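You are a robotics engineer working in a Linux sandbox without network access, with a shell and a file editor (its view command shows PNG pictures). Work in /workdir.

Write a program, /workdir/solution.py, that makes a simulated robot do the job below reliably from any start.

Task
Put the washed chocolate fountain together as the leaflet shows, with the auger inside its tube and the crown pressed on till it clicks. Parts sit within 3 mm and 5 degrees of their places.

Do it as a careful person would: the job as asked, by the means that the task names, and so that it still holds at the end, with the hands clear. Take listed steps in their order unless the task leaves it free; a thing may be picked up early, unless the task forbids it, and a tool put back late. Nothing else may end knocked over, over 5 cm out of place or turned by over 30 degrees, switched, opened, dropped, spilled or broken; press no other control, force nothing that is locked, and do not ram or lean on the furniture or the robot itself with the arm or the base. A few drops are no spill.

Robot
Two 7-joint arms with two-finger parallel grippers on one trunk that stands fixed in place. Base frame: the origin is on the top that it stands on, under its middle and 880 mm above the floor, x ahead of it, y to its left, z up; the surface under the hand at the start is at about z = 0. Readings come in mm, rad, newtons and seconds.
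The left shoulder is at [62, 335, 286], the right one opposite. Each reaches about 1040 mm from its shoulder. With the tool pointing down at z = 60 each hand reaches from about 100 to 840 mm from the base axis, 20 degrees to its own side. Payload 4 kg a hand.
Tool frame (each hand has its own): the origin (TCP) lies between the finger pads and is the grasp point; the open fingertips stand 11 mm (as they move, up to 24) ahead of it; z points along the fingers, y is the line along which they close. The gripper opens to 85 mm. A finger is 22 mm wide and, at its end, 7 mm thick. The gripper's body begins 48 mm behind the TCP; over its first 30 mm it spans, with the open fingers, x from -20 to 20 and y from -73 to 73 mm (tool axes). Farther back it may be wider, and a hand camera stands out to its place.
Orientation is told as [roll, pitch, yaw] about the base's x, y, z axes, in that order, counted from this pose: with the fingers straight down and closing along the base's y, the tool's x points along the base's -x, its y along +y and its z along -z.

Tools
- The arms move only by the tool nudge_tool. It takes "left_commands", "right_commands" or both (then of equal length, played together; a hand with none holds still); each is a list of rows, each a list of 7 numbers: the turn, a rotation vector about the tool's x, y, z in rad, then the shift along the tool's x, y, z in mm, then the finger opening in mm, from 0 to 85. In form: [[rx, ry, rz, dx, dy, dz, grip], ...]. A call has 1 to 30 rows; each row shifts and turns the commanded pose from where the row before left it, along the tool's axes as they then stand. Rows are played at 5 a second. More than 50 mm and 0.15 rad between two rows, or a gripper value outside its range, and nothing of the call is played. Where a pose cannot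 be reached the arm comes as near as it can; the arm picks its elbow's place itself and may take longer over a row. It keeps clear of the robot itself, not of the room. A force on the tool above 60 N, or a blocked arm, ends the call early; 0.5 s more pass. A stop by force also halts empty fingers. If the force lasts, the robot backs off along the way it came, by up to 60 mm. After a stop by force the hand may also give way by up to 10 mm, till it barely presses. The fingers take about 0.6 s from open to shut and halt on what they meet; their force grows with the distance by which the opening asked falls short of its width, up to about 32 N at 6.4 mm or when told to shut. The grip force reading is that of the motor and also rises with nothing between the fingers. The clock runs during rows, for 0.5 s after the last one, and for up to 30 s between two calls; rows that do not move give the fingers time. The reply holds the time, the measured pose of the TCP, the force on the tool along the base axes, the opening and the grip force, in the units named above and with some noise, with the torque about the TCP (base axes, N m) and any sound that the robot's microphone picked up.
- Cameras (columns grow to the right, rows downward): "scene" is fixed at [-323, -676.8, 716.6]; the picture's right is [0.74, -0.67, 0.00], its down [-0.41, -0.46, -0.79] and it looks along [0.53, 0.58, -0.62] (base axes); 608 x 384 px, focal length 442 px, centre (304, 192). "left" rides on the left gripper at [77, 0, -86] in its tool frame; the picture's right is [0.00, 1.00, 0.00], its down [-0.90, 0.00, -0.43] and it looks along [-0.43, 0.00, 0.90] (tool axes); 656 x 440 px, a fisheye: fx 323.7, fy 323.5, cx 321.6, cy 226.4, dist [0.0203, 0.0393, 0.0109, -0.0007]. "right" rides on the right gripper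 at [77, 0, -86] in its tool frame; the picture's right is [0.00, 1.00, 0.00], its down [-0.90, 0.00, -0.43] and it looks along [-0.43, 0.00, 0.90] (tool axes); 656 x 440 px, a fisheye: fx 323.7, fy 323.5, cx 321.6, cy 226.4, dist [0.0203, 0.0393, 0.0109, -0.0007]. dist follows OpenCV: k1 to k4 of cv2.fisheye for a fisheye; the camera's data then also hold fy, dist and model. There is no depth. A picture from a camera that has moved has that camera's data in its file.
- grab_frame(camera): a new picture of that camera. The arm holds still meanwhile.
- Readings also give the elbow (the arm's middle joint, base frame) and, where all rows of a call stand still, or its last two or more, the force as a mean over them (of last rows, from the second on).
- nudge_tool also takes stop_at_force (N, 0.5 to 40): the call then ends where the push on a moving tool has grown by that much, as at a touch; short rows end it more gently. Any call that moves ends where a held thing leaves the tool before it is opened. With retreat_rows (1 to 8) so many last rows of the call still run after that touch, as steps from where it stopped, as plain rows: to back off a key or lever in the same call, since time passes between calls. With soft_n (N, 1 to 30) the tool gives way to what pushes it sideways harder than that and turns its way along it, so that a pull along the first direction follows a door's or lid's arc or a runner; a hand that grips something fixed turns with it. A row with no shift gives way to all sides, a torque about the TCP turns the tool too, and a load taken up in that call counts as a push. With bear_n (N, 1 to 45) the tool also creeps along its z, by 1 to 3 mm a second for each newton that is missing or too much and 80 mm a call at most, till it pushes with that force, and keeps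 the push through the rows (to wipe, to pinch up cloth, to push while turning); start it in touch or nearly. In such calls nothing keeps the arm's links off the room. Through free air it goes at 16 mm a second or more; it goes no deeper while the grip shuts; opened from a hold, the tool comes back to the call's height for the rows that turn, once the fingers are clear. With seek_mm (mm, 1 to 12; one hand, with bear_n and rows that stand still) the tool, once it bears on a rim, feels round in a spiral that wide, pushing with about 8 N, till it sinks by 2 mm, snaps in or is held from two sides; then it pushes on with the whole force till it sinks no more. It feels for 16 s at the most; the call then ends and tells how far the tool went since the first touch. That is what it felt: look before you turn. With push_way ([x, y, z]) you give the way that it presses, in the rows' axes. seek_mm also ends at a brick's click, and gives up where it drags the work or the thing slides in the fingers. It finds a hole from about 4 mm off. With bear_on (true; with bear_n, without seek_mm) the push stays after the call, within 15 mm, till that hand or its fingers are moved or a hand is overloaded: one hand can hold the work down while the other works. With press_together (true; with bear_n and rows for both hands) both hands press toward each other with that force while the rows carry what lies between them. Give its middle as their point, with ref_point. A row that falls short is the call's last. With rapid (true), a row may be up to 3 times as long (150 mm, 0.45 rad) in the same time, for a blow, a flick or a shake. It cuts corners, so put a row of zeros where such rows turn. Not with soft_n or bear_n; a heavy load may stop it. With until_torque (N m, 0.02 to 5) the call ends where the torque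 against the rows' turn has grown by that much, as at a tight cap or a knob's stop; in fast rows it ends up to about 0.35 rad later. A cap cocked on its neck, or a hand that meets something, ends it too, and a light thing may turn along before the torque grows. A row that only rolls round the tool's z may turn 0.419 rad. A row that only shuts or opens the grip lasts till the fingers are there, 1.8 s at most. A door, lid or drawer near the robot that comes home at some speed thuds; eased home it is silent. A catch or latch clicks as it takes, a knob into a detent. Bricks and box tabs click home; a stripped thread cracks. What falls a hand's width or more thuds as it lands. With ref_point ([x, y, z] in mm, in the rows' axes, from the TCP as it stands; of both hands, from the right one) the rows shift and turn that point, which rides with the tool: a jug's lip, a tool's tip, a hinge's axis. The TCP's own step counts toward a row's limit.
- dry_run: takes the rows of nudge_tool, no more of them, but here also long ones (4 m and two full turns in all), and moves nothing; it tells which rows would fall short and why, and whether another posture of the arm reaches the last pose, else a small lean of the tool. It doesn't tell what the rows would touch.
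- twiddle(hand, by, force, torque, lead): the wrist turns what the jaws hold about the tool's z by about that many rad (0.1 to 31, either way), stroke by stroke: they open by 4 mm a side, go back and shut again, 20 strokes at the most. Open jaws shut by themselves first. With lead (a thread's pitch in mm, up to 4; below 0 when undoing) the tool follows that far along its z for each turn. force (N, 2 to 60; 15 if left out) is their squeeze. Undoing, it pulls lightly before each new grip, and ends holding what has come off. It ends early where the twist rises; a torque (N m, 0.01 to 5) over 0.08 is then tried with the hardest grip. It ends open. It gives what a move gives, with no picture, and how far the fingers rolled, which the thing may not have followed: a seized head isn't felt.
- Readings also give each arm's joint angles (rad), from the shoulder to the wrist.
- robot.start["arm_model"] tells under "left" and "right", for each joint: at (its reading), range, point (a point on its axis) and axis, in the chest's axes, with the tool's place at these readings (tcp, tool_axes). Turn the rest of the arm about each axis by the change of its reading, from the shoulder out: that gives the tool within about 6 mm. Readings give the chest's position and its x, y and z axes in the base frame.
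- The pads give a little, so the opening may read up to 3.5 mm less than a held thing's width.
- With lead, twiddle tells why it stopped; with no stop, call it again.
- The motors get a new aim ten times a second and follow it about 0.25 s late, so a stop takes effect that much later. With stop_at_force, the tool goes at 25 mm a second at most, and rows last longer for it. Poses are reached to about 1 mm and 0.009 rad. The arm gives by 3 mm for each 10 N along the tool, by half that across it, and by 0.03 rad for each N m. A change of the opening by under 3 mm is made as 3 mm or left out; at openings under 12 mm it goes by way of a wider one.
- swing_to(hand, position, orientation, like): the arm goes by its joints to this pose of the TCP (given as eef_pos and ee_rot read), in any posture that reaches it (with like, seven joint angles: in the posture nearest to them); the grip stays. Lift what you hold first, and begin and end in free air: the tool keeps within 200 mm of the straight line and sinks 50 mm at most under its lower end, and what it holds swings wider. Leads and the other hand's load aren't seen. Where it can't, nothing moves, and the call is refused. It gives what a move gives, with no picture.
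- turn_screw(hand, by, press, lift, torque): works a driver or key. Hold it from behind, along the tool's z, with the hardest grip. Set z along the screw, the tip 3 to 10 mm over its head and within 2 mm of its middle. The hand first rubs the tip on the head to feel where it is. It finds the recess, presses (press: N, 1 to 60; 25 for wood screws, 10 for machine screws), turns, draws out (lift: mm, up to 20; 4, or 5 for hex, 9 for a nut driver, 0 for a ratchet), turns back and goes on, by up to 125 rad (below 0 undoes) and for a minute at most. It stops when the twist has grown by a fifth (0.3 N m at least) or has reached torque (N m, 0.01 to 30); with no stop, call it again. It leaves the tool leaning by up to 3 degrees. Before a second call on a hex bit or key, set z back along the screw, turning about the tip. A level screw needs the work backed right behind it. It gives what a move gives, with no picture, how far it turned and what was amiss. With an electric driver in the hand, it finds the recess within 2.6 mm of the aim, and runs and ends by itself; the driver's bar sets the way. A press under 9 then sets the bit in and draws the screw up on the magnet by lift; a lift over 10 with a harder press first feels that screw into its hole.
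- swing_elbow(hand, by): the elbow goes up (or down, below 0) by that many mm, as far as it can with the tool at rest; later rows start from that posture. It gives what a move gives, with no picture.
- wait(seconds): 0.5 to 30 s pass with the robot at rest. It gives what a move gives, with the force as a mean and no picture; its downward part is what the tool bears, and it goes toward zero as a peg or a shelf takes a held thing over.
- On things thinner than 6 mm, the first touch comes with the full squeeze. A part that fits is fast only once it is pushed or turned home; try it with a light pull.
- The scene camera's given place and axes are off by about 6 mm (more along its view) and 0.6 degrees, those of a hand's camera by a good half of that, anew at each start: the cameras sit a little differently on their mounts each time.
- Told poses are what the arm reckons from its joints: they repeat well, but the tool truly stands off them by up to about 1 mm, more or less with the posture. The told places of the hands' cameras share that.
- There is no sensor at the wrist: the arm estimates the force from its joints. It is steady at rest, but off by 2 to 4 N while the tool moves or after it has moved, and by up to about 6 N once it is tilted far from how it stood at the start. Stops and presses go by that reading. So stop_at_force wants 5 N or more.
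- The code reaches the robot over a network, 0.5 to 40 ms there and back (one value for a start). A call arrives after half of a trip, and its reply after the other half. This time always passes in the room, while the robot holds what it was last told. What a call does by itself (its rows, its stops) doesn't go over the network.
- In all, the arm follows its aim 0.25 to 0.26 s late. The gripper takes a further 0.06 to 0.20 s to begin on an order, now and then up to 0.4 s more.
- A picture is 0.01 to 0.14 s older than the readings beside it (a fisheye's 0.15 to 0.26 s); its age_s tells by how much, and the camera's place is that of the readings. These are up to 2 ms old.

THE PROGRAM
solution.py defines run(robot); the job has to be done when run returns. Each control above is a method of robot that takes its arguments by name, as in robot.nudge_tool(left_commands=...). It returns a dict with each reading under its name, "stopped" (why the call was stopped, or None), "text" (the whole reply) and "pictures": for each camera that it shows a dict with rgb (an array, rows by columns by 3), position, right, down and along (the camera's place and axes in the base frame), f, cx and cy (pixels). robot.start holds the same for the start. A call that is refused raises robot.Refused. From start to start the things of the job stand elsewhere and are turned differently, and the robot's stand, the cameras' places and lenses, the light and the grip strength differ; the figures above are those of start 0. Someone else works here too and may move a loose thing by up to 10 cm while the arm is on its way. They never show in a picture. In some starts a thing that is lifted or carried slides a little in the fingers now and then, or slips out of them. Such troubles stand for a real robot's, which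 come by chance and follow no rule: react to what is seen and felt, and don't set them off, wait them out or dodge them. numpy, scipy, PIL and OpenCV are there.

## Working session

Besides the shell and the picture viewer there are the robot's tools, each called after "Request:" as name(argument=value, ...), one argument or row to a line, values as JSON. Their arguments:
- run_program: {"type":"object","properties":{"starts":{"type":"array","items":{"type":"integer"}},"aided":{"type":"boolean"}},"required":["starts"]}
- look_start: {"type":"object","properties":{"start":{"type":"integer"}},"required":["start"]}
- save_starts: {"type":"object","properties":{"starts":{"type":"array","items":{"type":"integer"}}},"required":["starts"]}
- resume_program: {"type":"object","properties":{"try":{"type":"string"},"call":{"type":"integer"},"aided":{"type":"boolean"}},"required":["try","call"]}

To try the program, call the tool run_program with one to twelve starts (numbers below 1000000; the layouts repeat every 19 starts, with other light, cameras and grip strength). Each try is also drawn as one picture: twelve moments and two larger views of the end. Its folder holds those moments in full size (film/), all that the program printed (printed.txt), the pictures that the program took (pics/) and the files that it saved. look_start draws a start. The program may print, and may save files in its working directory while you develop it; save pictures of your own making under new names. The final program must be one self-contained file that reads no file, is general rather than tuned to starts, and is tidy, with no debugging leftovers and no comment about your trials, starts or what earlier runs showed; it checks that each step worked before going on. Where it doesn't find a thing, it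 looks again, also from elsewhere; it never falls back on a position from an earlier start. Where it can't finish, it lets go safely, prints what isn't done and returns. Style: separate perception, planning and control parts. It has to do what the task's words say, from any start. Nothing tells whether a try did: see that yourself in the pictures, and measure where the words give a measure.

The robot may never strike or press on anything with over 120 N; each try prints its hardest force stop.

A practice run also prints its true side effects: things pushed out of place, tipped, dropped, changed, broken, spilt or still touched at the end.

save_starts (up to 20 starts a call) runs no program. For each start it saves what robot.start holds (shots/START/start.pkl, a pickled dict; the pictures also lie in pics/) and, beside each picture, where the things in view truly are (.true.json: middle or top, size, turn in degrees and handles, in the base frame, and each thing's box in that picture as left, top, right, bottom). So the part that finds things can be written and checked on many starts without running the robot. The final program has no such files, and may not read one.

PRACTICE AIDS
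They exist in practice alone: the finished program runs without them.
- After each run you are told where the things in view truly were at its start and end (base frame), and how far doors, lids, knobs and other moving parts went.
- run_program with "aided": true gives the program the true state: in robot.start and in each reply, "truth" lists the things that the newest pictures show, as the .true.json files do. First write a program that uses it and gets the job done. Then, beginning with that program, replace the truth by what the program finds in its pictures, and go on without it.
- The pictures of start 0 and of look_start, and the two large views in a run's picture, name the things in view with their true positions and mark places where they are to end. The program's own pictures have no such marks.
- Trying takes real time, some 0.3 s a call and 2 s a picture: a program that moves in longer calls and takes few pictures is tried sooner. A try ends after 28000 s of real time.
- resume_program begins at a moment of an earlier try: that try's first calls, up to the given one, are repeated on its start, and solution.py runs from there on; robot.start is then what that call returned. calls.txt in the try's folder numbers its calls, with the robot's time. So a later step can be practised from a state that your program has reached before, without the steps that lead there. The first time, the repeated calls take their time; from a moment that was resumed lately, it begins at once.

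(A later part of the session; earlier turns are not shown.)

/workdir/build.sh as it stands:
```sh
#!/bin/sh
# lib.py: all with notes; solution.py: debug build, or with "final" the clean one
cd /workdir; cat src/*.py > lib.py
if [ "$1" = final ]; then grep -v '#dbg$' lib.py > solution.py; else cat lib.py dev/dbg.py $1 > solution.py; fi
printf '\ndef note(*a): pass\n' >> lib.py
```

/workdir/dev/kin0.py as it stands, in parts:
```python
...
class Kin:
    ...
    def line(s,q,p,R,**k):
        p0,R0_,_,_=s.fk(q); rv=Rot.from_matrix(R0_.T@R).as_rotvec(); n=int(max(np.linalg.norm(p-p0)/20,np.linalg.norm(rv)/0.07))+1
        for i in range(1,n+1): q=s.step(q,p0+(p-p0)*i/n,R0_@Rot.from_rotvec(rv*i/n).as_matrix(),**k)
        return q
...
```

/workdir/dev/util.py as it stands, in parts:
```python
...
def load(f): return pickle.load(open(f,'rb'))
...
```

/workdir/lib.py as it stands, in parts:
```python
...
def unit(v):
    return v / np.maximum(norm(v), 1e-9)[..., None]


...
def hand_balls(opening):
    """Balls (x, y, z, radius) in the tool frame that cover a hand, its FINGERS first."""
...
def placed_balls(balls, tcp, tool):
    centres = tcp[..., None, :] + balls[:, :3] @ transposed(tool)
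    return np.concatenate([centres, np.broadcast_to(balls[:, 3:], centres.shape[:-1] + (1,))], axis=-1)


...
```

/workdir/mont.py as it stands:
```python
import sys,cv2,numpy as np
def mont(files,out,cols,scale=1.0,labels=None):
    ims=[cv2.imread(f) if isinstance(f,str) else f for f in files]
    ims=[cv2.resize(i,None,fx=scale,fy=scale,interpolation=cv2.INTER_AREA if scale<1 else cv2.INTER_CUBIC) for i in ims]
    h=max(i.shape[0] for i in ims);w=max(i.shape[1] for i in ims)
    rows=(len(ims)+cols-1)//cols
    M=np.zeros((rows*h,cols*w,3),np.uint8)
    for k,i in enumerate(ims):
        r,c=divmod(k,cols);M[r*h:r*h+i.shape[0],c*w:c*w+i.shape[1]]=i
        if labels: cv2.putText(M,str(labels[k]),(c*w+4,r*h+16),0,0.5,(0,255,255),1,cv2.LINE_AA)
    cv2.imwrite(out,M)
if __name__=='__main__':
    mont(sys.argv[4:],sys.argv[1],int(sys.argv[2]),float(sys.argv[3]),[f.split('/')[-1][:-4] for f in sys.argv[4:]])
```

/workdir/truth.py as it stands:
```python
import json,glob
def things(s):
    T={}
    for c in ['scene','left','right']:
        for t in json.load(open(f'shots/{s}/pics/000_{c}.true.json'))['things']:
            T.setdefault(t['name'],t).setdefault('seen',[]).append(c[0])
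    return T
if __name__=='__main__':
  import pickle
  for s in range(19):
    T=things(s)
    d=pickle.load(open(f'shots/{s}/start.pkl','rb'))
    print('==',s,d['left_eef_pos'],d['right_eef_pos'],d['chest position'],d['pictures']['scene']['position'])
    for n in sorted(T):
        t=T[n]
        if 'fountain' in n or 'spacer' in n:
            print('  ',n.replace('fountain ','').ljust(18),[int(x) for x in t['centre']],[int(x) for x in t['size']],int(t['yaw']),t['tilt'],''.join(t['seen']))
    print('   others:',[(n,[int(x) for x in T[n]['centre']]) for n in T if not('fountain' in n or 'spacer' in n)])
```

```bash
cd /workdir && cat src/70_job.py dev/dbg.py dev/drops.py dev/ed.py dev/util.py
```

```text
SEARCH_STEPS = [np.zeros(3)] * 2 + [r * heading(2.4 * k) for k, r in enumerate(np.linspace(0.8, 2.6, 14))]


class Job:
    """Puts the fountain together, part by part."""

    MOST_STEPS = 30                                  # spent on one part before the job is given up

    def __init__(self, robot):
        self.scene = Scene()
        self.arms = Arms(robot, self.scene)
        self.scout = Scout(self.arms, self.scene)
        self.taken_from, self.failed_leans = {}, {shape: [] for shape in ORDER}
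        self.dead_ends, self.presses = Counter(), 0
        self.crown_clicked = self.tube_has_lain = self.tube_upside_down = False

    def plan(self, body, sites):
        """The best hand to bring a part to one of the sites, and its ways."""
        plans = []
        for hand in sorted(self.arms.hands, key=lambda h: -h.sign * body.middle[1]):
            if not plans or plans[0][0] > 1.8:
                room = self.arms.cleared_room(hand, body.shape)
                ways = plan_pick(room, hand.q, body, sites, self.failed_leans[body.shape])
                if ways:
                    plans.append((ways[0][0] + 0.6 * (hand.sign * body.middle[1] < 0), hand, ways))
        if not plans:
            self.scene.snags.clear()
            self.dead_ends[body.shape] += 1
            raise NoWay(f"neither hand can take the {body.shape.name}")
        return min(plans, key=lambda plan: plan[0])[1:]

    def pick(self, shape, sites):
        """Take a loose part so that it can be put on one of the sites, and lift it; gives hand and site."""
        try:
            hand, ways = self.plan(self.scene.loose[shape], sites)
            room = self.arms.use(hand, shape)
            hand.set_grip(shape.width + SPARE_OPENING)
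            cost, _, grasp, site = ways[hand.travel(room, [way[1] for way in ways])]
            note('PICK', shape.name, hand.side, 'cost', cost, 'lean', grasp.lean, 'depth', grasp.depth, 'toward', grasp.toward, 'foot' * grasp.from_foot, 'low' * (grasp.run_up < 50), 'lay' * bool(site.lying))  #dbg
            self.failed_leans[shape].append(grasp.lean)
            self.grip(hand, grasp)
        except Trouble:
            self.scene.mislay(shape)
            raise
        body = self.scene.loose.pop(shape)
        held = body.in_tool(hand.tcp, hand.tool)
        hand.load = Body(shape, held.foot * [1, 0, 1], unit(held.axis * [1, 0, 1]))
        self.taken_from.setdefault(shape, body.middle * [1, 1, 0])
        self.scene.snags.clear()
        self.failed_leans[shape].clear()
        del self.dead_ends[shape]
        shift = way_out(body, self.scene.bodies)
        if shift[:2].any():
            note('way out', shift)  #dbg
            hand.shift(shift)
        self.arms.lift(hand)
        return hand, site

    def grip(self, hand, grasp):
        """Close in on a loose part, looking at it twice on the way, and shut the fingers on it."""
        shape, shots = grasp.body.shape, []
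        for back in grasp.stand_offs:
            hand.move(grasp.pose(back), length=30.0)
            shots.append(hand.shoot())
            grasp.body = self.scout.see_loose(grasp.body, shots)
        hand.move(grasp.pose(back - 3))
        tcp, tool = grasp.pose()
        if hand.feel(tcp - hand.tcp, 5.0) and norm(hand.tcp - tcp) > 5:
            self.scene.snags += [Body(SNAG, tip - 8 * UP) for tip in hand.fingertips]
            hand.move(grasp.pose(back))
            raise Trouble(f"the fingers met something on their way to the {shape.name}")
        note('at grip', (hand.tcp - tcp) @ tool)  #dbg
        if norm(hand.tcp - tcp) > 1.0:
            hand.move((tcp, tool))
        hand.set_grip(0)
        note('gripped', hand.opening, hand.force, (hand.tcp - tcp) @ tool)  #dbg
        excess = hand.opening - shape.width
        if not -4 < excess < 2.2:
            hand.set_grip(shape.width + SPARE_OPENING)
            self.scene.snags += [Body(SNAG, tip - 8 * UP) for tip in hand.fingertips if excess > 0]
            hand.move(grasp.pose(back))
            raise Trouble(f"the fingers did not close on the {shape.name} alone")

    def carry(self, hand):
        """Bring a held part over the fountain, looking at the fountain on the way."""
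        shape = hand.load.shape
        shot = self.scout.see_load(hand)
        room, site = self.arms.use(hand), self.scene.site(shape)
        goals = plan_approach(room, hand.q, shot, hand.load, site, self.scene.in_stack(shape.guide))
        hand.travel(room, goals)
        self.scout.see_stack([self.scout.see_load(hand)], shape.guide)
        hand.move(carrying_pose(hand.load, self.scene.site(shape).above(room), hand.tool), length=25.0)

    def lower(self, hand, site):
        """Lower a held part onto its site, feeling round for the way in where it catches."""
        shape, height = hand.load.shape, site.entry
        hand.move(carrying_pose(hand.load, site.at(height + 14), hand.tool), length=25.0)
        for count, step in enumerate(SEARCH_STEPS):
            met = False
            if count % 4 == 0 or count == 1:
                self.scout.see_load(hand)
                met = hand.ease_down(*carrying_pose(hand.load, site.at(height + 3) + step, hand.tool))
            else:
                hand.shift(step - SEARCH_STEPS[count - 1])
            lowest = lowest_reach(hand.load, site)
            end = lowest - 4 * (lowest < site.foot[2] + 1)
            for level, length in ((max(height - 6, end), 2.0), (end + 12, 5.0), (end, 2.0)):
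                left = hand.carried.foot[2] - level
                met = met or left > 1 and hand.feel(-left * UP, length)
            height = hand.carried.foot[2]
            note('LOWERED', shape.name, 'step', step, 'foot', hand.carried.foot - site.foot, 'lowest', lowest - site.foot[2])  #dbg
            if height < lowest + shape.slack + 0.4 * count or shape is CROWN and hand.heard_click:
                return
            if height > site.entry + 2:              # nothing stands that high: the part has slid down
                hand.load, height = hand.load.shifted((site.entry + 1 - height) * UP @ hand.tool), site.entry + 1
            hand.shift(4 * UP)
        raise Trouble(f"the {shape.name} did not go onto its place")

    def let_go(self, hand):
        shape, hand.load = hand.load.shape, None
        hand.set_grip(shape.width + SPARE_OPENING)

    def spare_sites(self, body, lying=False):
        """Places on the counter for a part, best first: a long one is stood there, or else laid down."""
        shape = body.shape
        if not shape.long and shape in self.taken_from:
            return [Site(self.taken_from[shape], 22.0, [])]
        near_to = np.array([280.0, np.clip(body.middle[1], -280, 280), 0.0])
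        if self.scene.in_stack(AUGER):
            near_to = (near_to + self.taken_from[BOWL]) / 2
        shots, sites = self.scout.view_counter(near_to, self.dead_ends[shape]), []
        for radius, count in ((shape.radius, 0 if lying else 4), (LYING.radius - 8, 3 * shape.long)):
            spots, flat = free_spots(shots, self.scene.bodies, radius, near_to)[:count], radius > shape.radius
            note('spots', radius, *spots)  #dbg
            sites += [Site(spot, 12.0, [], 0.4 * k + 3 * flat, flat) for k, spot in enumerate(spots)]
        if not sites:
            self.dead_ends[shape] += 1
            raise NoWay(f"there is no place to put the {shape.name} down")
        return sites

    def set_down(self, hand, sites):
        """Put a held part on the first of these places on the counter that the hand can reach."""
        self.scout.see_load(hand)
        room = self.arms.use(hand)
        for site in sites:
            goals, _ = plan_placing(room, hand.q, hand.load, site)
            if len(goals):
                break
        hand.travel(room, goals)
        self.scout.see_load(hand)
        held = site.standing(hand.load)
        hand.move(carrying_pose(held, site.at(site.entry + 18), hand.tool), length=25.0)
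        if not hand.ease_down(*carrying_pose(held, site.at(site.entry), hand.tool)):
            hand.feel(-(site.entry + 8) * UP, 2.0)
        self.scene.loose[hand.load.shape] = levelled(hand.carried) or hand.carried
        note('SET DOWN', self.scene.loose[hand.load.shape])  #dbg
        self.let_go(hand)
        self.arms.lift(hand)

    def put_aside(self, shape, lying=False):
        hand, site = self.pick(shape, self.spare_sites(self.scene.loose[shape], lying))
        self.set_down(hand, [site])

    def take_apart(self):
        """One step toward turning the tube over: take the top part off; in the end lay the tube down."""
        scene = self.scene
        body = scene.loose_on_fountain()
        if not body and scene.in_stack(TUBE):
            body = scene.stack.pop()
            scene.loose[body.shape] = body
        if body:
            self.put_aside(body.shape)
            return
        if scene.loose[TUBE].tilt < 1:
            self.put_aside(TUBE, lying=True)
        scene.loose[TUBE], self.tube_upside_down = scene.loose[TUBE].flipped(), False

    def fit_part(self, shape):
        """Fetch a part, put it on the fountain and see that it is home."""
        hand = next((hand for hand in self.arms.hands if hand.load), None)
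        hand = hand or self.pick(shape, [self.scene.site(shape)])[0]
        self.carry(hand)
        site = self.scene.site(shape)
        hand.heard_click = False
        self.lower(hand, site)
        if shape is CROWN:
            hand.press(14.0)
            self.crown_clicked = hand.heard_click
        self.scene.mislay(shape, hand.carried)
        self.let_go(hand)
        self.arms.lift(hand, max(self.scene.floor(shape), site.entry, shape.seat + shape.height + 7))
        if shape is AUGER:                           # it shows faintly from here; its touch has told
            self.scene.seat(shape)
        else:
            self.scout.see_on_site(shape, [hand.shoot()], caught_too=False)

    def press_crown(self):
        """Press the crown home with the fingertips on its rim."""
        site = self.scene.site(CROWN)
        opening = 2 * CROWN.radius - 10
        under_tips = Body(CROWN, (fingertip(opening) + CROWN.height) * UP, -UP)
        for hand in sorted(self.arms.hands, key=lambda h: h.parked):
            room = self.arms.use(hand)
            goals, _ = plan_placing(room.without(CROWN), hand.q, under_tips, site, -15 * UP)
            if len(goals):
                break
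        hand.set_grip(opening)
        hand.travel(room, goals)
        self.scout.see_stack([hand.shoot()], CROWN)
        site = replace(site, foot=self.scene.in_stack(CROWN).foot)
        hand.heard_click = False
        if not hand.ease_down(*carrying_pose(under_tips, site.at(site.entry), hand.tool)):
            hand.feel(-(site.entry - CROWN.seat + 4) * UP, 2.0)
        hand.press(36.0)
        self.crown_clicked = hand.heard_click
        hand.play(hand.rows([(hand.tcp + 8 * UP, hand.tool)]))
        self.arms.lift(hand, site.entry + CROWN.height + 7)
        self.presses += 1
        # The crown clicks onto one end of the tube alone, and a fallen tube may have been stood wrongly.
        self.tube_upside_down = self.tube_has_lain and self.presses == 2 and not self.crown_clicked

    def recover(self, keep=None):
        """After a trouble: see what the hands still hold, get clear, and set down all but `keep`."""
        for hand in self.arms.hands:
            if hand.load:
                with suppress(Trouble):
                    hand.set_grip(0)
                if hand.slipped:
                    self.scene.mislay(hand.load.shape, hand.carried)
                    self.let_go(hand)
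            self.arms.lift(hand)
        for hand in self.arms.hands:
            if hand.load and hand.load.shape is not keep:
                self.set_down(hand, self.spare_sites(hand.carried))

    def step(self):
        """Do the next thing that is to be done."""
        scene = self.scene
        if scene.mislaid or not self.scout.surveyed:
            self.scout.catch_up()
        elif self.tube_upside_down:
            self.take_apart()
        elif not scene.unfitted:
            self.press_crown()
        elif fallen := scene.fallen_on(scene.unfitted[0]):
            self.tube_has_lain |= fallen[0] is TUBE
            self.put_aside(fallen[0])
        else:
            self.fit_part(scene.unfitted[0])

    def work(self):
        """Do the job; after each trouble, get clear, look again and try anew."""
        steps, setbacks, troubled = Counter(), Counter(), False
        while self.scene.unfitted or not self.crown_clicked and self.presses < 4:
            shape = next(iter(self.scene.unfitted), None)
            steps[shape] += 1
            if steps[shape] > self.MOST_STEPS:
                return
            try:
                if troubled:
                    self.recover(keep=shape if setbacks[shape] % 2 and not self.tube_upside_down else None)
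                troubled = False
                self.step()
            except Trouble as trouble:
                note('TROUBLE', trouble)  #dbg
                print("Trouble:", trouble)
                setbacks[shape] += 1
                troubled = True

    def finish(self):
        """Leave the hands empty and clear of the fountain, and tell what is not done."""
        for step in (self.recover, self.put_down_anywhere, *(partial(self.arms.park, h) for h in self.arms.hands)):
            try:
                step()
            except Trouble as trouble:
                print("Trouble:", trouble)
        undone = [f"the {shape.name} is not fitted" for shape in self.scene.unfitted]
        undone += [] if self.crown_clicked else ["the crown has not clicked home"]
        print("Not done: " + "; ".join(undone) if undone else "The fountain is put together.")

    def put_down_anywhere(self):
        """Lower whatever is still held onto what lies under it, and let go."""
        for hand in self.arms.hands:
            if hand.load:
                hand.feel(-min(hand.carried.foot[2], hand.carried.top[2]) * UP, 5.0)
                self.let_go(hand)
                self.arms.lift(hand)


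def run(robot):
    job = Job(robot)
    job.work()
    job.finish()

import pickle, traceback
np.set_printoptions(precision=1,suppress=True,linewidth=300)
_n=[0]; _log=open('log.txt','a'); _truth={}; _held={}; _now=[0.]; _w0=time.time()
_NAMES={BASE:'fountain motor base',BOWL:'fountain bowl',AUGER:'fountain auger',TUBE:'fountain tube',COLLAR:'spacer collar',LARGE:'large fountain tier',MIDDLE:'middle fountain tier',SMALL:'small fountain tier',CROWN:'fountain crown',BEAKER:'beaker'}
def _fmt(a):
    if isinstance(a,Body):
        t=_truth.get(_NAMES.get(a.shape)); e=''
        if t: e=' err'+_fmt(a.middle-t['centre'])+(f" T{t['tilt']}" if t.get('tilt') else '')
        return f"<{a.shape.name[:3]} {a.score:.2f} {_fmt(a.middle)} t{np.degrees(a.tilt):.1f}{e}>"
    if isinstance(a,np.ndarray): return '['+','.join(f'{x:.1f}' for x in a.ravel())+']'
    if isinstance(a,float): return f'{a:.2f}'
    return str(a)
def note(*a):
    _log.write(f'{_now[0]:.0f} '+' '.join(map(_fmt,a))+'\n'); _log.flush()
_shoot=Hand.shoot
def _dshoot(self):
    s=_shoot(self); _n[0]+=1
    pickle.dump(dict(picture=s.picture,side=self.side,tcp=self.tcp,tool=self.tool,opening=self.opening,q=self.q,mount=self.mount.error.copy(),truth=self.reply.get('truth'),time=_now[0],load=self.load and (self.load.shape.name,self.load.foot,self.load.axis),scene=[(b.shape.name,b.foot,b.axis) for b in _scene[0].bodies] if _scene else []),open(f'shot{_n[0]:03d}.pkl','wb'))
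    note(f'  shot {_n[0]} {self.side} wall {time.time()-_w0:.0f}')
    return s
Hand.shoot=_dshoot
_scene=[]
_sinit=Scene.__init__
def _dsinit(self): _sinit(self); _scene[:]=[self]
Scene.__init__=_dsinit
def notes(reply):
    return [l[:170] for l in reply['text'].split('\n') if not any(l.startswith(k) for k in ('left_','right_','chest','time_s','hardest press','stops so far')) and 'allow a turn' not in l and 'changed by as much' not in l]
_read=Hand._read
def _dread(self,reply):
    _read(self,reply); _now[0]=reply.get('time_s',_now[0])
    for t in reply.get('truth') or ():
        o=_truth.get(t['name']); sc=_scene[0] if _scene else None
        if self.load: _held[_NAMES[self.load.shape]]=True
        if o and norm(np.array(o['centre'])-t['centre'])>4 and not _held.get(t['name']): note('  MOVED',t['name'],o['centre'],t['centre'],'T',o.get('tilt'),t.get('tilt'))
        if not (self.load and _NAMES[self.load.shape]==t['name']): _held[t['name']]=False
        _truth[t['name']]=t
    n=[l for l in notes(reply) if 'picture' not in l and l.strip() and l.strip()!='taken']
    if n: note('  !',n)
Hand._read=_dread
_swing=Hand.swing
def _dswing(self,goal):
    t=_now[0]; q=self.q
    try: _swing(self,goal)
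    except Trouble as e: note('  swing trouble',e,'from',q,'to',goal); raise
    note(f'  swing {self.side} {np.abs(goal-q).max():.2f} rad {_now[0]-t:.1f}s')
Hand.swing=_dswing
_travel=Hand.travel
def _dtravel(self,room,goals):
    t=_now[0]; w=time.time(); q=self.q
    try: i=_travel(self,room,goals)
    except Trouble as e: note('  travel trouble',e,len(goals),'from',q); raise
    note(f'  travel {self.side} #{i} {np.abs(self.q-q).max():.2f} rad {_now[0]-t:.1f}s tcp',self.tcp,'q',self.q,'qerr',np.abs(self.q-goals[i]).max())
    return i
Hand.travel=_dtravel
_run=run
def run(robot):
    try: _run(robot)
    except Exception: note('CRASH',traceback.format_exc()[-900:]); print('CRASH',traceback.format_exc().strip().split('\n')[-1][-90:])
    note('END wall',time.time()-_w0)

# dev only: open the fingers at a random moment of carrying, once for each part
import random as _random
_DROP=dict(t=None,done=set(),rng=None,which=None)
_DROP_SHAPES=ORDER
Job.MOST_STEPS=16
_pick=Job.pick
def _dpick(self,shape,sites):
    r=_pick(self,shape,sites); rng=_DROP['rng']
    if shape in _DROP['which'] and shape not in _DROP['done'] and sites[0].stack:
        _DROP['t']=_now[0]+rng.uniform(0.6,6.5); _DROP['done'].add(shape)
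    return r
Job.pick=_dpick
_lower=Job.lower
def _dlower(self,hand,site):
    if _DROP['t']: _DROP['t']=None; note('DROP missed')
    return _lower(self,hand,site)
Job.lower=_dlower
def _letfall(self,rows):
    _DROP['t']=None; w=self.load.shape.width+25.
    note('DROP',self.load.shape.name,'from',self.carried.middle)
    self._read(self.robot.nudge_tool(**{self.side+'_commands':[r[:6]+[w] for r in rows[1]] if not rows[0] else rows[0]+[r[:6]+[w] for r in rows[1]]}))
    self._read(self.robot.nudge_tool(**{self.side+'_commands':[[0.]*7]*2}))
    note('DROPPED at',self.carried.middle)
    raise Trouble(f"the {self.load.shape.name} slipped (made)")
_play=Hand.play
def _dplay(self,rows,**o):
    if self.load and _DROP['t'] and not o and any(rows[0][:6]):
        k=max(0,int((_DROP['t']-_now[0])/0.2))
        if k<min(len(rows),27): _letfall(self,(rows[:k],(rows[k:k+3]+[[0.]*7]*3)[:3]))
    return _play(self,rows,**o)
Hand.play=_dplay
_sw2=Hand.swing
def _dsw2(self,goal):
    if self.load and _DROP['t']:
        f=(_DROP['t']-_now[0])/(1+np.abs(goal-self.q).max()*1.3)
        if f<1:
            _sw2(self,self.q+(goal-self.q)*max(f,0.1)); _letfall(self,([],[[0.]*7]*3))
    return _sw2(self,goal)
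Hand.swing=_dsw2
_run2=run
def run(robot):
    _DROP['rng']=_random.Random(int(robot.start['pictures']['scene']['rgb'].sum())+_SEED)
    _DROP['which']=_WHICH(_DROP['rng'])
    _run2(robot)
_SEED=1
_WHICH=lambda r: ORDER[1:]
def sub(f,a,b,n=1):
    f='/workdir/'+f; s=open(f).read(); assert a in s,(f,a); open(f,'w').write(s.replace(a,b) if n==0 else s.replace(a,b,n))
def between(f,a,b,new):
    f='/workdir/'+f; s=open(f).read(); i=s.index(a); j=s.index(b,i) if b else len(s); open(f,'w').write(s[:i]+new+s[j:])
import sys; sys.path.insert(0,'/workdir'); sys.path.insert(0,'/workdir/dev')
import pickle,glob,json
from lib import *
import lib
from mont import mont
import truth as TR
np.set_printoptions(precision=2,suppress=True,linewidth=200)
NAMES={'fountain motor base':BASE,'fountain bowl':BOWL,'fountain auger':AUGER,'fountain tube':TUBE,'spacer collar':COLLAR,'large fountain tier':LARGE,'middle fountain tier':MIDDLE,'small fountain tier':SMALL,'fountain crown':CROWN}
def load(f): return pickle.load(open(f,'rb'))
def tbody(t):
    sh=NAMES[t['name']]; c=np.array(t['centre'],float)
    ax=UP.copy()
    if t['tilt']>60:
        a=np.radians(t['yaw']-90); tl=np.radians(t['tilt']); ax=heading(a)*np.sin(tl)+UP*np.cos(tl)
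    b=Body(sh,c-ax*sh.height/2,ax)
    if t['tilt']==0: b.foot[2]=t['foot_top_z'][0]
    return b
def overlay(shot,bodies,centre=None,half=None,size=400,others=(),raw=False):
    img=np.ascontiguousarray(shot.picture['rgb'][...,::-1])
    if centre is None: u0=np.zeros(2); k=size/img.shape[1]; out=cv2.resize(img,None,fx=k,fy=k,interpolation=cv2.INTER_CUBIC); off=(k-1)/2
    else:
        c=shot.project(np.array(centre,float)); h=half*324/norm(centre-shot.eye); k=size/(2*h); u0=c-h; off=0
        out=cv2.warpAffine(img,np.array([[k,0,-u0[0]*k],[0,k,-u0[1]*k]]),(size,size),flags=cv2.INTER_CUBIC)
    if not raw:
      for b in bodies:
        s=Sighting(b,shot,[o for o in list(bodies)+list(others) if o is not b])
        if len(s.points)==0: continue
        w,_,miss,wt=s.match(b,np.zeros(3),0.8)
        for p,q in zip((shot.project(w)-u0)*k+off,wt):
            cv2.circle(out,(int(p[0]*8),int(p[1]*8)),8,(0,255,0) if q>0.35 else (255,0,255),-1,cv2.LINE_AA,3)
    return out
SH={s.name:s for s in (BASE,BEAKER,*ORDER)}
def chains(st):
    d=load(f'shots/{st%19}/start.pkl')
    return {s:Chain(d['arm_model'][s],np.array(d['chest position']),np.array(d['chest axes'])) for s in ('left','right')}
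def rec(run,n):
    fs=sorted(glob.glob(f'runs/{run}/shot*.pkl')); p=load(fs[n-1] if n>0 else fs[n])
    m=Mount(); m.error=p['mount']; s=Shot(p['picture'],m,p['tcp'],p['tool'],p['opening']); s.rec=p; s.side=p['side']; s.q=p['q']
    s.scene=[Body(SH[a],b,c) for a,b,c in p['scene'] if a in SH]; s.load=p['load'] and Body(SH[p['load'][0]],*p['load'][1:])
    s.body=lambda sh: next(b for b in s.scene if b.shape is sh)
    s.true=lambda sh: next((t for t in (p['truth'] or ()) if NAMES.get(t['name']) is sh),None)
    return s
```

```bash
cd /workdir && cat src/30_find.py; cat solution.py | tail -40
```

```text
# ======================================================================================
# Perception: finding the parts
# ======================================================================================

SUPPORTS = (0.0, 8.0)                            # the counter, and a board on it
HEAPS = (6.0, 62.0, 25.0, 82.0)                  # a fallen part may lie on other parts, or in the fountain
COUNTER = np.array([[100.0, -675.0], [505.0, 675.0]])
FLAT = np.pi / 2                                 # the tilt of a part that lies on its side
SURE, LIKELY = 0.5, 0.33                         # shares of a part's edges that have to be found


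class Overhead:
    """A shot redrawn as if its camera looked straight down, with its edges sorted by direction."""

    SCALE, DIRECTIONS = 0.62, 8                  # pixels to a mm on the counter

    def __init__(self, shot):
        self.eye = shot.eye
        self.half = int(1.35 * self.eye[2] * self.SCALE)
        span = np.arange(-self.half, self.half + 1) / self.SCALE
        x, y = np.meshgrid(self.eye[0] + span, self.eye[1] + span, indexing="ij")
        pixels = shot.project(np.stack([x, y, np.zeros_like(x)], axis=-1).astype(np.float32))
        smooth = cv2.GaussianBlur(shot.rgb, (0, 0), 0.3 * shot.picture["f"] / (self.eye[2] * self.SCALE))
        rgb, faint = (cv2.remap(image, pixels, None, cv2.INTER_LINEAR) for image in (smooth, shot.faint))
        self.free = shot.free[shot.index(pixels)]
        g_x, g_y = (cv2.Scharr(rgb, -1, *order, scale=1 / 32) for order in ((0, 1), (1, 0)))
        xx, xy, yy = ((a * b).mean(axis=2) for a, b in ((g_x, g_x), (g_x, g_y), (g_y, g_y)))
        layers = []
        for c, s, _ in heading(np.arange(self.DIRECTIONS) * np.pi / self.DIRECTIONS).tolist():
            across = c * c * xx + 2 * c * s * xy + s * s * yy
            step = np.rint([c, s]).astype(int)
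            ridge = (across >= np.roll(across, step, (0, 1))) & (across >= np.roll(across, -step, (0, 1)))
            aligned = 1 / (1 + ((xx + yy - across) / (0.16 * across + 1e-6)) ** 2)
            strength = ridge * self.free * aligned * across / (across + 3 * faint ** 2 + 0.03)
            wide = cv2.GaussianBlur(cv2.dilate(strength, np.ones((3, 3))), (0, 0), 0.8)
            layers.append((wide - cv2.blur(wide, (21, 21))) * self.free)
        self.edges = np.pad(np.array(layers, np.float32), ((0, 0), (1, 1), (1, 1)))

    def pixels(self, points):
        return (points[..., :2] - self.eye[:2]) * self.SCALE * self.eye[2] / (self.eye[2] - points[..., 2:])

    def shows(self, point):
        pixel = self.pixels(point)
        return bool(np.abs(pixel).max() < self.half and self.free[tuple((pixel + self.half).astype(int))])

    def evidence(self, body, offsets):
        """How well the outline lies on edges, on all four sides, shifted by each pair of the offsets."""
        points, tangents = body.shape.sketch(body.local(self.eye))
        frame = basis(body.axis)
        points = body.foot + points @ frame.T
        pixels, (foot, top) = self.pixels(points), self.pixels(np.array([body.foot, body.top]))
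        normals = (self.pixels(points + 0.1 * tangents @ frame.T) - pixels)[:, ::-1] * [1, -1]
        normals[np.sum(normals * (pixels - (foot + top) / 2), axis=1) < 0] *= -1
        angles = np.arctan2(normals[:, 1], normals[:, 0])
        sides = np.rint((angles - np.arctan2(*(top - foot)[::-1])) * 2 / np.pi) % 4 == np.arange(4)[:, None]
        layers = np.rint(angles / np.pi * self.DIRECTIONS).astype(np.int32) % self.DIRECTIONS
        zoom = self.SCALE * self.eye[2] / np.maximum(self.eye[2] - points[:, 2], 30)
        size = self.edges.shape[1]
        x, y = (np.clip(pixels[:, k, None] + zoom[:, None] * offsets + self.half + 1.5, 0, size - 1)
                .astype(np.int32) for k in (0, 1))
        met = self.edges.take(((layers[:, None] * size + x) * size)[:, :, None] + y[:, None, :])
        by_side = (sides / (sides.sum(axis=1, keepdims=True) + 1)).astype(np.float32) @ met.reshape(len(x), -1)
        return np.sqrt(np.maximum(by_side, 0)).mean(axis=0).reshape(met.shape[1:]) ** 2


def rested(shape, tilt, azimuth, support):
    """The shape with this tilt, its middle over the origin and its lowest point on the support."""
    axis = heading(azimuth) * np.sin(tilt) + UP * np.cos(tilt)
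    lowest = np.min(shape.corners[:, 1] * np.cos(tilt) - shape.corners[:, 0] * np.sin(tilt))
    return Body(shape, (support - lowest) * UP - axis * [1, 1, 0] * shape.height / 2, axis)


def attitudes(shape, fallen):
    """The ways in which a part may rest, in groups: upright; lying or tipped; after a fall, on other things."""
    def rings(tilts, support, count):
        return [rested(shape, tilt, 2 * np.pi * k / count, support) for tilt in tilts
                for k in range(1 if not tilt else count // 2 if shape.ends_alike and tilt == FLAT else count)]

    groups = [[rested(shape, 0.0, 0.0, support) for support in SUPPORTS]]
    if shape.long:
        groups += [rings([FLAT], 0.0, 64), rings([1.3], 4.0, 64)]
    else:
        groups += [rings([0.16, 0.33], 0.0, 8), *[rings([FLAT], 0.0, 24)] * (shape is COLLAR)]
    tilts = (FLAT, 1.35, 1.1, 0.8) if shape.long else (0, 0.2, 0.4, 0.6, 0.85, 1.15, FLAT)
    return groups + [rings(tilts, height, 48 if shape.long else 12) for height in HEAPS if fallen]


def guesses(poses, overheads, area, count):
    """Where in the area bodies in these attitudes match the pictures best."""
    cell, step = 81.0, 2.25
    offsets = np.arange(-cell / 2, cell / 2, step)
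    found = []
    for x, y in itertools.product(*(np.arange(low + cell / 2, high + cell / 2, cell) for low, high in area.T)):
        corners = np.array([x, y, 20.0]) + heading(np.arange(4) * np.pi / 2 + np.pi / 4) * cell / 2
        views = [view for view in overheads if any(map(view.shows, corners))]
        if not views:
            continue
        bodies = [pose.shifted([x, y, 0]) for pose in poses]
        scores = np.array([sum(view.evidence(body, offsets) for view in views) for body in bodies])
        best = scores.max(axis=0) / (len(views) + 1)
        for i, j in np.argwhere(best == cv2.dilate(best, np.ones((11, 11)))):
            body = bodies[scores[:, i, j].argmax()]
            found.append(replace(body, foot=body.foot + [offsets[i], offsets[j], 0], score=best[i, j]))
    chosen = []
    for body in sorted(found, key=lambda b: -b.score):
        if len(chosen) < count and all(norm(body.middle - other.middle) > 15 for other in chosen):
            chosen.append(body)
    return chosen


def levelled(body):
    """The body set exactly upright or flat on a support if it nearly is so; else None."""
    for tilt, support in itertools.product((0.0, FLAT), SUPPORTS):
        pose = rested(body.shape, tilt, np.arctan2(body.axis[1], body.axis[0]), support)
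        if abs(body.tilt - tilt) < 0.09 and abs(body.middle[2] - pose.middle[2]) <= 4:
            return pose.shifted(body.middle * [1, 1, 0])
    return None


def resting_prior(body):
    """A prior for a body that rests flat: free to shift and turn on its support, and no more."""
    if body.tilt < 0.01:
        return near(body, 10, 0.3, 0.003)
    return near(body, 10, 0.3, np.array([0.2, 0.2, 0.003]))


def borne(body, others, gap=3):
    """Whether the counter, a board or another part could hold a body at its pose."""
    height = body.middle[2] - rested(body.shape, body.tilt, 0.0, 0.0).middle[2]
    balanced = not body.shape.long or min(body.tilt, abs(body.tilt - FLAT)) < 0.12
    return height > -4 and (balanced and height < 12 or clearance(others, load_balls(body)) < gap)


def side_view(body, shot, heights):
    """The colours across a long part's side at these heights, against the counter's; and which of them show."""
    across, out = unit(np.cross(body.axis, shot.eye - body.middle)), np.linspace(-0.8, 0.8, 11)[:, None]
    arc = body.shape.radius * (out * across + np.sqrt(1 - out ** 2) * np.cross(across, body.axis))
    pixels = shot.project(body.at(heights[:, None, None]) + arc)
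    colours = cv2.remap(shot.rgb, pixels.astype(np.float32), None, cv2.INTER_LINEAR)
    return (colours + 8) / (shot.ground + 8), shot.free[shot.index(pixels)].all(axis=1)


def on_streak(body, shots):
    """A lying tube is faint on steel but for its streak of shine: slide it onto that, and let it count."""
    if body.shape is not TUBE or body.tilt < 1:
        return body
    slides, clearness = np.arange(-24, 25), []
    inward = np.arange(-32, 40) + 0.5
    for shot, (end, way) in itertools.product(shots, ((0, 1), (TUBE.height, -1))):
        colours, seen = side_view(body, shot, end + way * inward)
        grey = np.log(colours.mean(axis=2))
        bends = grey[:, :-4] - 2 * grey[:, 2:-2] + grey[:, 4:]
        streak = np.median(bends[-20:], axis=0)
        present = np.clip(bends @ streak / (streak @ streak + 0.003), 0, 1)
        onset = np.convolve(present, np.repeat([1, -1], 8) / 8, "valid") * (np.convolve(~seen, [1] * 16, "valid") == 0)
        if seen.mean() > 0.5:
            clearness.append(onset[:len(slides)][::way])
    clearness = np.sum(clearness, axis=0) / max(len(clearness), 2)
    if clearness.max() < 0.35:
        return body
    return replace(body.shifted(slides[clearness.argmax()] * body.axis), score=body.score + 0.18 * clearness.max())


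def refine(body, shots, others=(), blurs=COARSE):
    """The pose of a loose part that the shots show, from a pose near it."""
    free, = fit([body], [near(body, 10, 4, 0.15)], shots, blurs, others)
    options = [replace(free, score=(free.score - 0.04) * (1 if borne(free, others) else 0.7))]
    for level in filter(None, (levelled(body), levelled(free))):
        options += fit([level], [resting_prior(level)], shots, blurs, others)
    return on_streak(max(options, key=lambda b: b.score), shots)


def polished(body, shots, others):
    """The best pose near that of a lying part, whose shine and shadow make edges beside its own."""
    across = unit(np.cross(UP, body.axis))
    steps = [(a * across, b * across) for a, b in itertools.product((-5, 0, 5), repeat=2)]
    steps += [(a * body.axis, a * body.axis) for a in (-20, -10, 10, 20)]
    for _ in range(3):
        starts = [Body(body.shape, body.foot + a, unit(body.top + b - body.foot - a)) for a, b in steps]
        found = [fit([start], [near(start, 10, 0.3, np.array([0.2, 0.2, 0.003]))], shots, FINE[2:], others)[0]
                 for start in starts]
        best = appraised(on_streak(max(found, key=lambda b: b.score), shots), shots, others)
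        if best.score < body.score + 0.01:
            break
        body = best
    return body


def ramp(value, poor, good):
    return np.clip((value - poor) / (good - poor), 0, 1)


def likeness(body, shots, others):
    """How much (0 to 1) a long part's surface looks as it should.

    Neither has much colour.  The tube has an even streak of shine along its side; the auger is light and ribbed.
    """
    if not body.shape.long:
        return 1.0
    heights = np.arange(4, body.shape.height - 3, 1.5)
    axis, grades = body.at(heights[:, None]), []
    for shot in shots:
        colours, seen = side_view(body, shot, heights)
        for other in others:
            seen &= other.distance(axis + unit(shot.eye - axis) * np.arange(0, 150, 6)[:, None, None]).min(axis=0) > 2
        steepness = abs(unit(shot.eye - body.middle) @ body.axis)
        if seen.mean() < 0.7:
            continue
        strip = colours[seen]
        grey, side_on = strip.mean(axis=2), steepness < 0.6
        tint = np.percentile(norm(np.log(strip / grey[..., None])), 85)
        light = np.percentile(grey[:, 3:8].max(axis=1), 15)
        profile = np.median(grey, axis=0)
        varying = (grey - profile) / grey.mean()
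        shine = ramp(np.abs(np.diff(profile)).sum() / profile.mean(), 0.1, 0.3)
        ribs = 2 * np.abs(np.exp(2j * np.pi * heights[seen] / AUGER_PITCH) @ varying).mean() / len(grey)
        even = ramp(np.abs(varying).mean(), 0.22, 0.12)
        if body.shape is TUBE:
            grade = even * shine * ramp(light, 0.55, 0.85) if side_on else 1.0
        else:
            grade = ramp(light, 0.7, 1.0) * (ramp(ribs, 0.015, 0.04) if side_on else even)
        grades.append(grade * ramp(tint, 0.34, 0.22))
    return float(np.mean(grades)) if grades else 0.5


def appraised(body, shots, others):
    """The body, its score lowered if it does not look like the part."""
    return replace(body, score=body.score * (0.4 + 0.6 * likeness(body, shots, others)))


def clashes(body, other):
    """Whether two parts could not both be where they seem to be."""
    offset = body.middle - other.middle
    if max(body.tilt, other.tilt) < 0.7:
        if abs(offset[2]) > 12 and not body.shape.long and not other.shape.long:
            return other.distance(body.middle) < -3
        reach = body.shape.radius + 13 if other.shape is BOWL else max(body.shape.radius, other.shape.radius)
        return norm(offset[:2]) < reach
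    axis = body.at(np.linspace(0, body.shape.height, 12)[:, None])
    if other.shape.long:
        return rod_distance(axis, other.foot, other.top).min() < other.shape.radius + 4
    return other.distance(axis).min() < 4


def find(shape, shots, overheads, others, area=COUNTER, hint=None, fallen=False):
    """Poses of a loose part that the shots speak for, best first."""
    if not shots:
        return []
    found = [appraised(refine(hint, shots, others), shots, others)] if hint else []
    for poses in attitudes(shape, fallen):
        if any(body.score > SURE for body in found):
            break
        rough = [body for body in guesses(poses, overheads, area, 14)
                 if borne(body, others, 12) and not any(clashes(body, other) for other in others)]
        rough.sort(key=lambda b: -appraised(b, shots, others).score)
        found += [appraised(refine(body, shots, others), shots, others) for body in rough[:3]]
    found.sort(key=lambda b: -b.score)
    found[:2] = [polished(b, shots, others) if shape.long and b.tilt > 1 and borne(b, others) else b
                 for b in found[:2]]
    kept = []
    for body in sorted(found, key=lambda b: -b.score):
        again = any(norm((body.middle - other.middle)[:2]) < 12 for other in kept)
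        if not again and not any(clashes(body, other) for other in [*others, *kept]):
            kept.append(body)
    return kept


def around(point, reach):
    return np.array([point[:2] - reach, point[:2] + reach])


def find_beaker(shots, overheads, others):
    """The beaker, if it stands at the back of the counter, as a list of obstacles."""
    rough = guesses([Body(BEAKER, np.zeros(3))], overheads, COUNTER + [[250, 0], [0, 0]], 4)
    found = [fit([body], [resting_prior(body)], shots)[0] for body in rough
             if not any(clashes(body, other) for other in others)]
    return [body for body in sorted(found, key=lambda b: -b.score)[:1] if body.score > 0.19]


def held_prior(body, tcp, tool):
    """A prior for a part between the pads: they centre and square it, but it may slide and swing."""
    grip = (tcp + 15 * tool[:, 2] - body.foot) @ body.axis

    def prior(b):
        shift, swing = (b.at(grip) - body.at(grip)) @ tool, (b.axis - body.axis) @ tool
        return np.r_[shift / [1.5, 1.0, 1.5], swing / [0.04, 0.01, 0.04]]
    return prior


def find_held(body, shot):
    """The pose of a part in the hand that took the shot: as it was, or slid down in the fingers."""
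    starts = [body.shifted(-slide * UP) for slide in body.shape.slides]
    found = [fit([start], [held_prior(start, shot.tcp, shot.axes)], [shot])[0] for start in starts]
    return max(found, key=lambda b: b.score + 0.045 * (b is found[0]))


def find_on_site(shape, site, shots):
    """The pose of a part on the fountain's axis: on its seat, or caught somewhere above it."""
    if not shots:
        return Body(shape, site.foot)
    starts = [Body(shape, site.at(height)) for height in np.arange(site.foot[2], site.entry + 3, 6)]
    found = []
    for start in starts:
        found += fit([start], [near(start, 2, 2.5, 0.04)], shots, COARSE, site.stack)
        if found[0].score > SURE - 0.05 and site.holds(found[0]):
            break
    return max(found, key=lambda b: b.score + 0.08 * (b is found[0]))


def still_there(body, shot, others):
    """Whether this shot alone shows the body at its pose."""
    seen = on_streak(fit([body], [near(body, 1, 1, 0.02)], [shot], FINE, others)[0], [shot])
    note('still', seen.score, 'of', body.score)  #dbg
    return seen.score > max(0.2, 0.55 * body.score) and norm(seen.middle - body.middle) < 8


def right_way_up(body, before):
    """A fallen tube looks alike from both ends, but its top points away from where it stood.

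    `before` is the tube as it was last known, or something that marks that place.
    """
    away = before.axis if before.tilt > 1 else body.middle - before.foot
    wrong = body.shape is TUBE and body.tilt > 1 and body.axis[:2] @ away[:2] < 0
    return body.flipped() if wrong else body
            try:
                step()
            except Trouble as trouble:
                print("Trouble:", trouble)
        undone = [f"the {shape.name} is not fitted" for shape in self.scene.unfitted]
        undone += [] if self.crown_clicked else ["the crown has not clicked home"]
        print("Not done: " + "; ".join(undone) if undone else "The fountain is put together.")

    def put_down_anywhere(self):
        """Lower whatever is still held onto what lies under it, and let go."""
        for hand in self.arms.hands:
            if hand.load:
                hand.feel(-min(hand.carried.foot[2], hand.carried.top[2]) * UP, 5.0)
                self.let_go(hand)
                self.arms.lift(hand)


def run(robot):
    job = Job(robot)
    job.work()
    job.finish()

def note(*a): pass
import pickle
def run(robot):
    d=pickle.load(open('/workdir/shots/12/start.pkl','rb'))
    for k in ('arm_model','chest position','chest axes'): robot.start.setdefault(k,d[k])
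    h=Hand(robot,'left')
    h.shift(np.array([-10,-20,90.]))
    h.move((np.array([220,200,330.]),h.tool))
    eye=np.array([57.6,719.9,803.6]); at=np.array([200,420,430.])
    h.move((at,TOOL_DOWN@turn(np.array([0,0,2.0]))))
    sight=unit(at+[0,0,100]-eye); side=unit(np.cross(UP,sight))
    z=unit(np.cross(sight,side)); z*=-np.sign(z[2]); z=unit(z+(-UP))
    tool=shortest_turn(h.tool[:,2],z)@h.tool
    h.move((at,tool))
    for k in range(8):
        r=robot.grab_frame(camera='scene'); pickle.dump((r['pictures']['scene'],h.tcp,h.tool,h.opening,h.q),open(f'h{k}.pkl','wb')); print(h.q.round(1))
        try: h.move((at,h.tool@turn(np.array([0,0,np.pi/4]))))
        except Trouble as e: print(e)
```

```bash
cd /workdir && ./build.sh && cat > dev/vhand.py <<'EOF'
from util import *
import sys
tiles=[]
for k in range(8):
    p,tcp,tool,op,q=load(f'runs/023_start31/h{k}.pkl')
    img=np.ascontiguousarray(p['rgb'][...,::-1]); F=np.column_stack([p[x] for x in('right','down','along')]); e=np.array(p['position'])
    def pr(P):
        c=(P-e)@F; return np.stack([p['cx']+p['f']*c[...,0]/c[...,2],p['cy']+p['f']*c[...,1]/c[...,2]],-1),c[...,2]
    c,d=pr(tcp+tool@[0,0,-110]); h=190*p['f']/d; S=480; kk=S/(2*h); u0=c-h
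    out=cv2.warpAffine(img,np.array([[kk,0,-u0[0]*kk],[0,kk,-u0[1]*kk]]),(S,S),flags=cv2.INTER_CUBIC)
    out=np.clip(255*(out/255.)**0.6,0,255).astype(np.uint8)
    m=np.zeros((S,S),np.uint8)
    B=placed_balls(hand_balls(op),tcp,tool)
    for b in B:
        u,z=pr(b[:3]); u=(u-u0)*kk; cv2.circle(m,(int(u[0]),int(u[1])),int(b[3]*p['f']/z*kk),1,-1)
    cs,_=cv2.findContours(m,cv2.RETR_LIST,cv2.CHAIN_APPROX_NONE); cv2.drawContours(out,cs,-1,(0,255,0),1)
    o=(pr(tcp)[0]-u0)*kk
    for ax,col in zip(tool.T,((0,0,255),(0,200,0),(255,0,0))):
        u=(pr(tcp+30*ax)[0]-u0)*kk; cv2.line(out,tuple(o.astype(int)),tuple(u.astype(int)),col,1)
    cv2.putText(out,f'{k} view {np.round(unit(tcp-e)@tool,2)}',(3,14),0,0.45,(0,255,255),1)
    tiles.append(out)
cv2.imwrite('v/hand.png',np.vstack([np.hstack(tiles[:4]),np.hstack(tiles[4:])]))
EOF
python3 dev/vhand.py
```

```text
(no output)
```

View /workdir/v/hand.png

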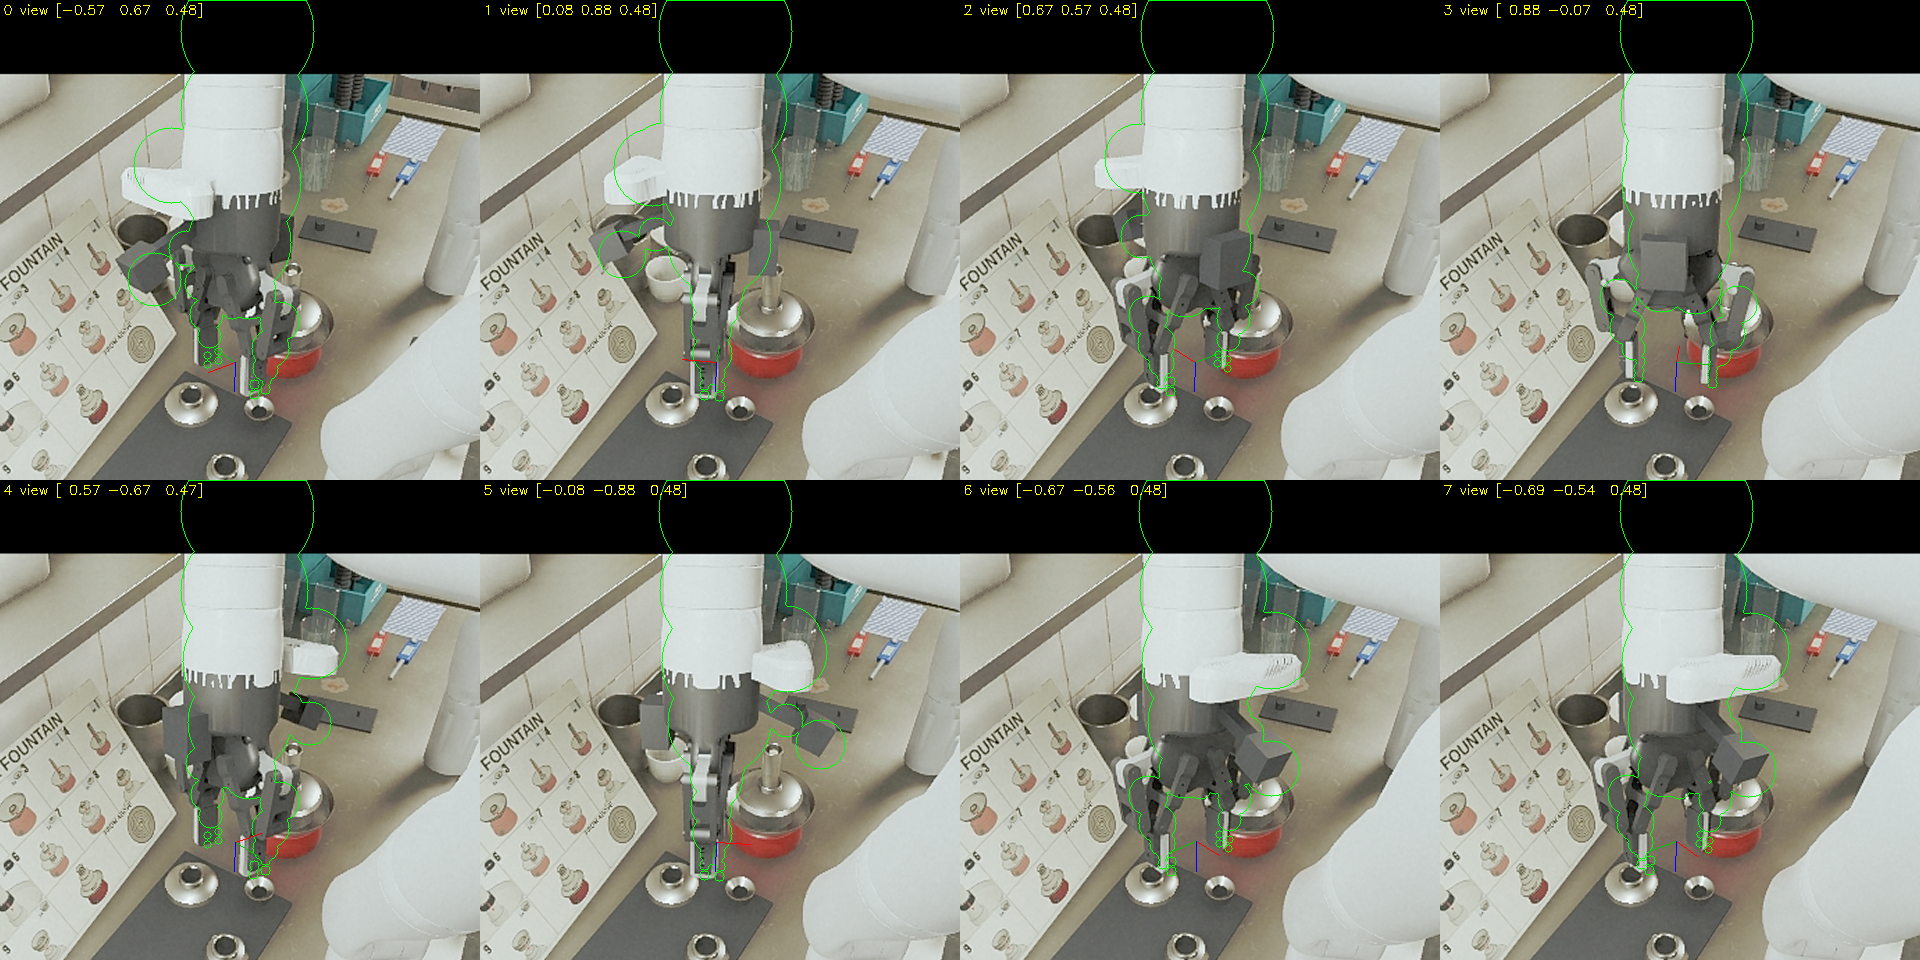

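```bash
cd /workdir && cat > dev/vhand.py <<'EOF'
from util import *
import sys
tiles=[]
BOX=[((-57,-37),(-18,18),(-133,-91))]
for k in (1,5,3,0,4,6):
    p,tcp,tool,op,q=load(f'runs/023_start31/h{k}.pkl')
    img=np.ascontiguousarray(p['rgb'][...,::-1]); F=np.column_stack([p[x] for x in('right','down','along')]); e=np.array(p['position'])
    def pr(P):
        c=(P-e)@F; return np.stack([p['cx']-5.2+p['f']*c[...,0]/c[...,2],p['cy']-2+p['f']*c[...,1]/c[...,2]],-1),c[...,2]
    c,d=pr(tcp+tool@[0,0,-90]); h=125*p['f']/d; S=620; kk=S/(2*h); u0=c-h
    out=cv2.warpAffine(img,np.array([[kk,0,-u0[0]*kk],[0,kk,-u0[1]*kk]]),(S,S),flags=cv2.INTER_CUBIC)
    out=np.clip(255*(out/255.)**0.6,0,255).astype(np.uint8)
    m=np.zeros((S,S),np.uint8)
    B=placed_balls(hand_balls(op),tcp,tool)
    for b in B:
        u,z=pr(b[:3]); u=(u-u0)*kk; cv2.circle(m,(int(u[0]),int(u[1])),int(b[3]*p['f']/z*kk),1,-1)
    cs,_=cv2.findContours(m,cv2.RETR_LIST,cv2.CHAIN_APPROX_NONE); cv2.drawContours(out,cs,-1,(0,255,0),1)
    for box in BOX:
        for P in itertools.product(*box):
            u=(pr(tcp+tool@np.array(P,float))[0]-u0)*kk; cv2.circle(out,tuple(u.astype(int)),2,(0,0,255),-1)
    cv2.putText(out,f'{k} view {np.round(unit(tcp-e)@tool,2)}',(3,14),0,0.45,(0,255,255),1)
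    tiles.append(out)
cv2.imwrite('v/hand.png',np.vstack([np.hstack(tiles[:3]),np.hstack(tiles[3:])]))
EOF
python3 dev/vhand.py
```

```text
(no output)
```

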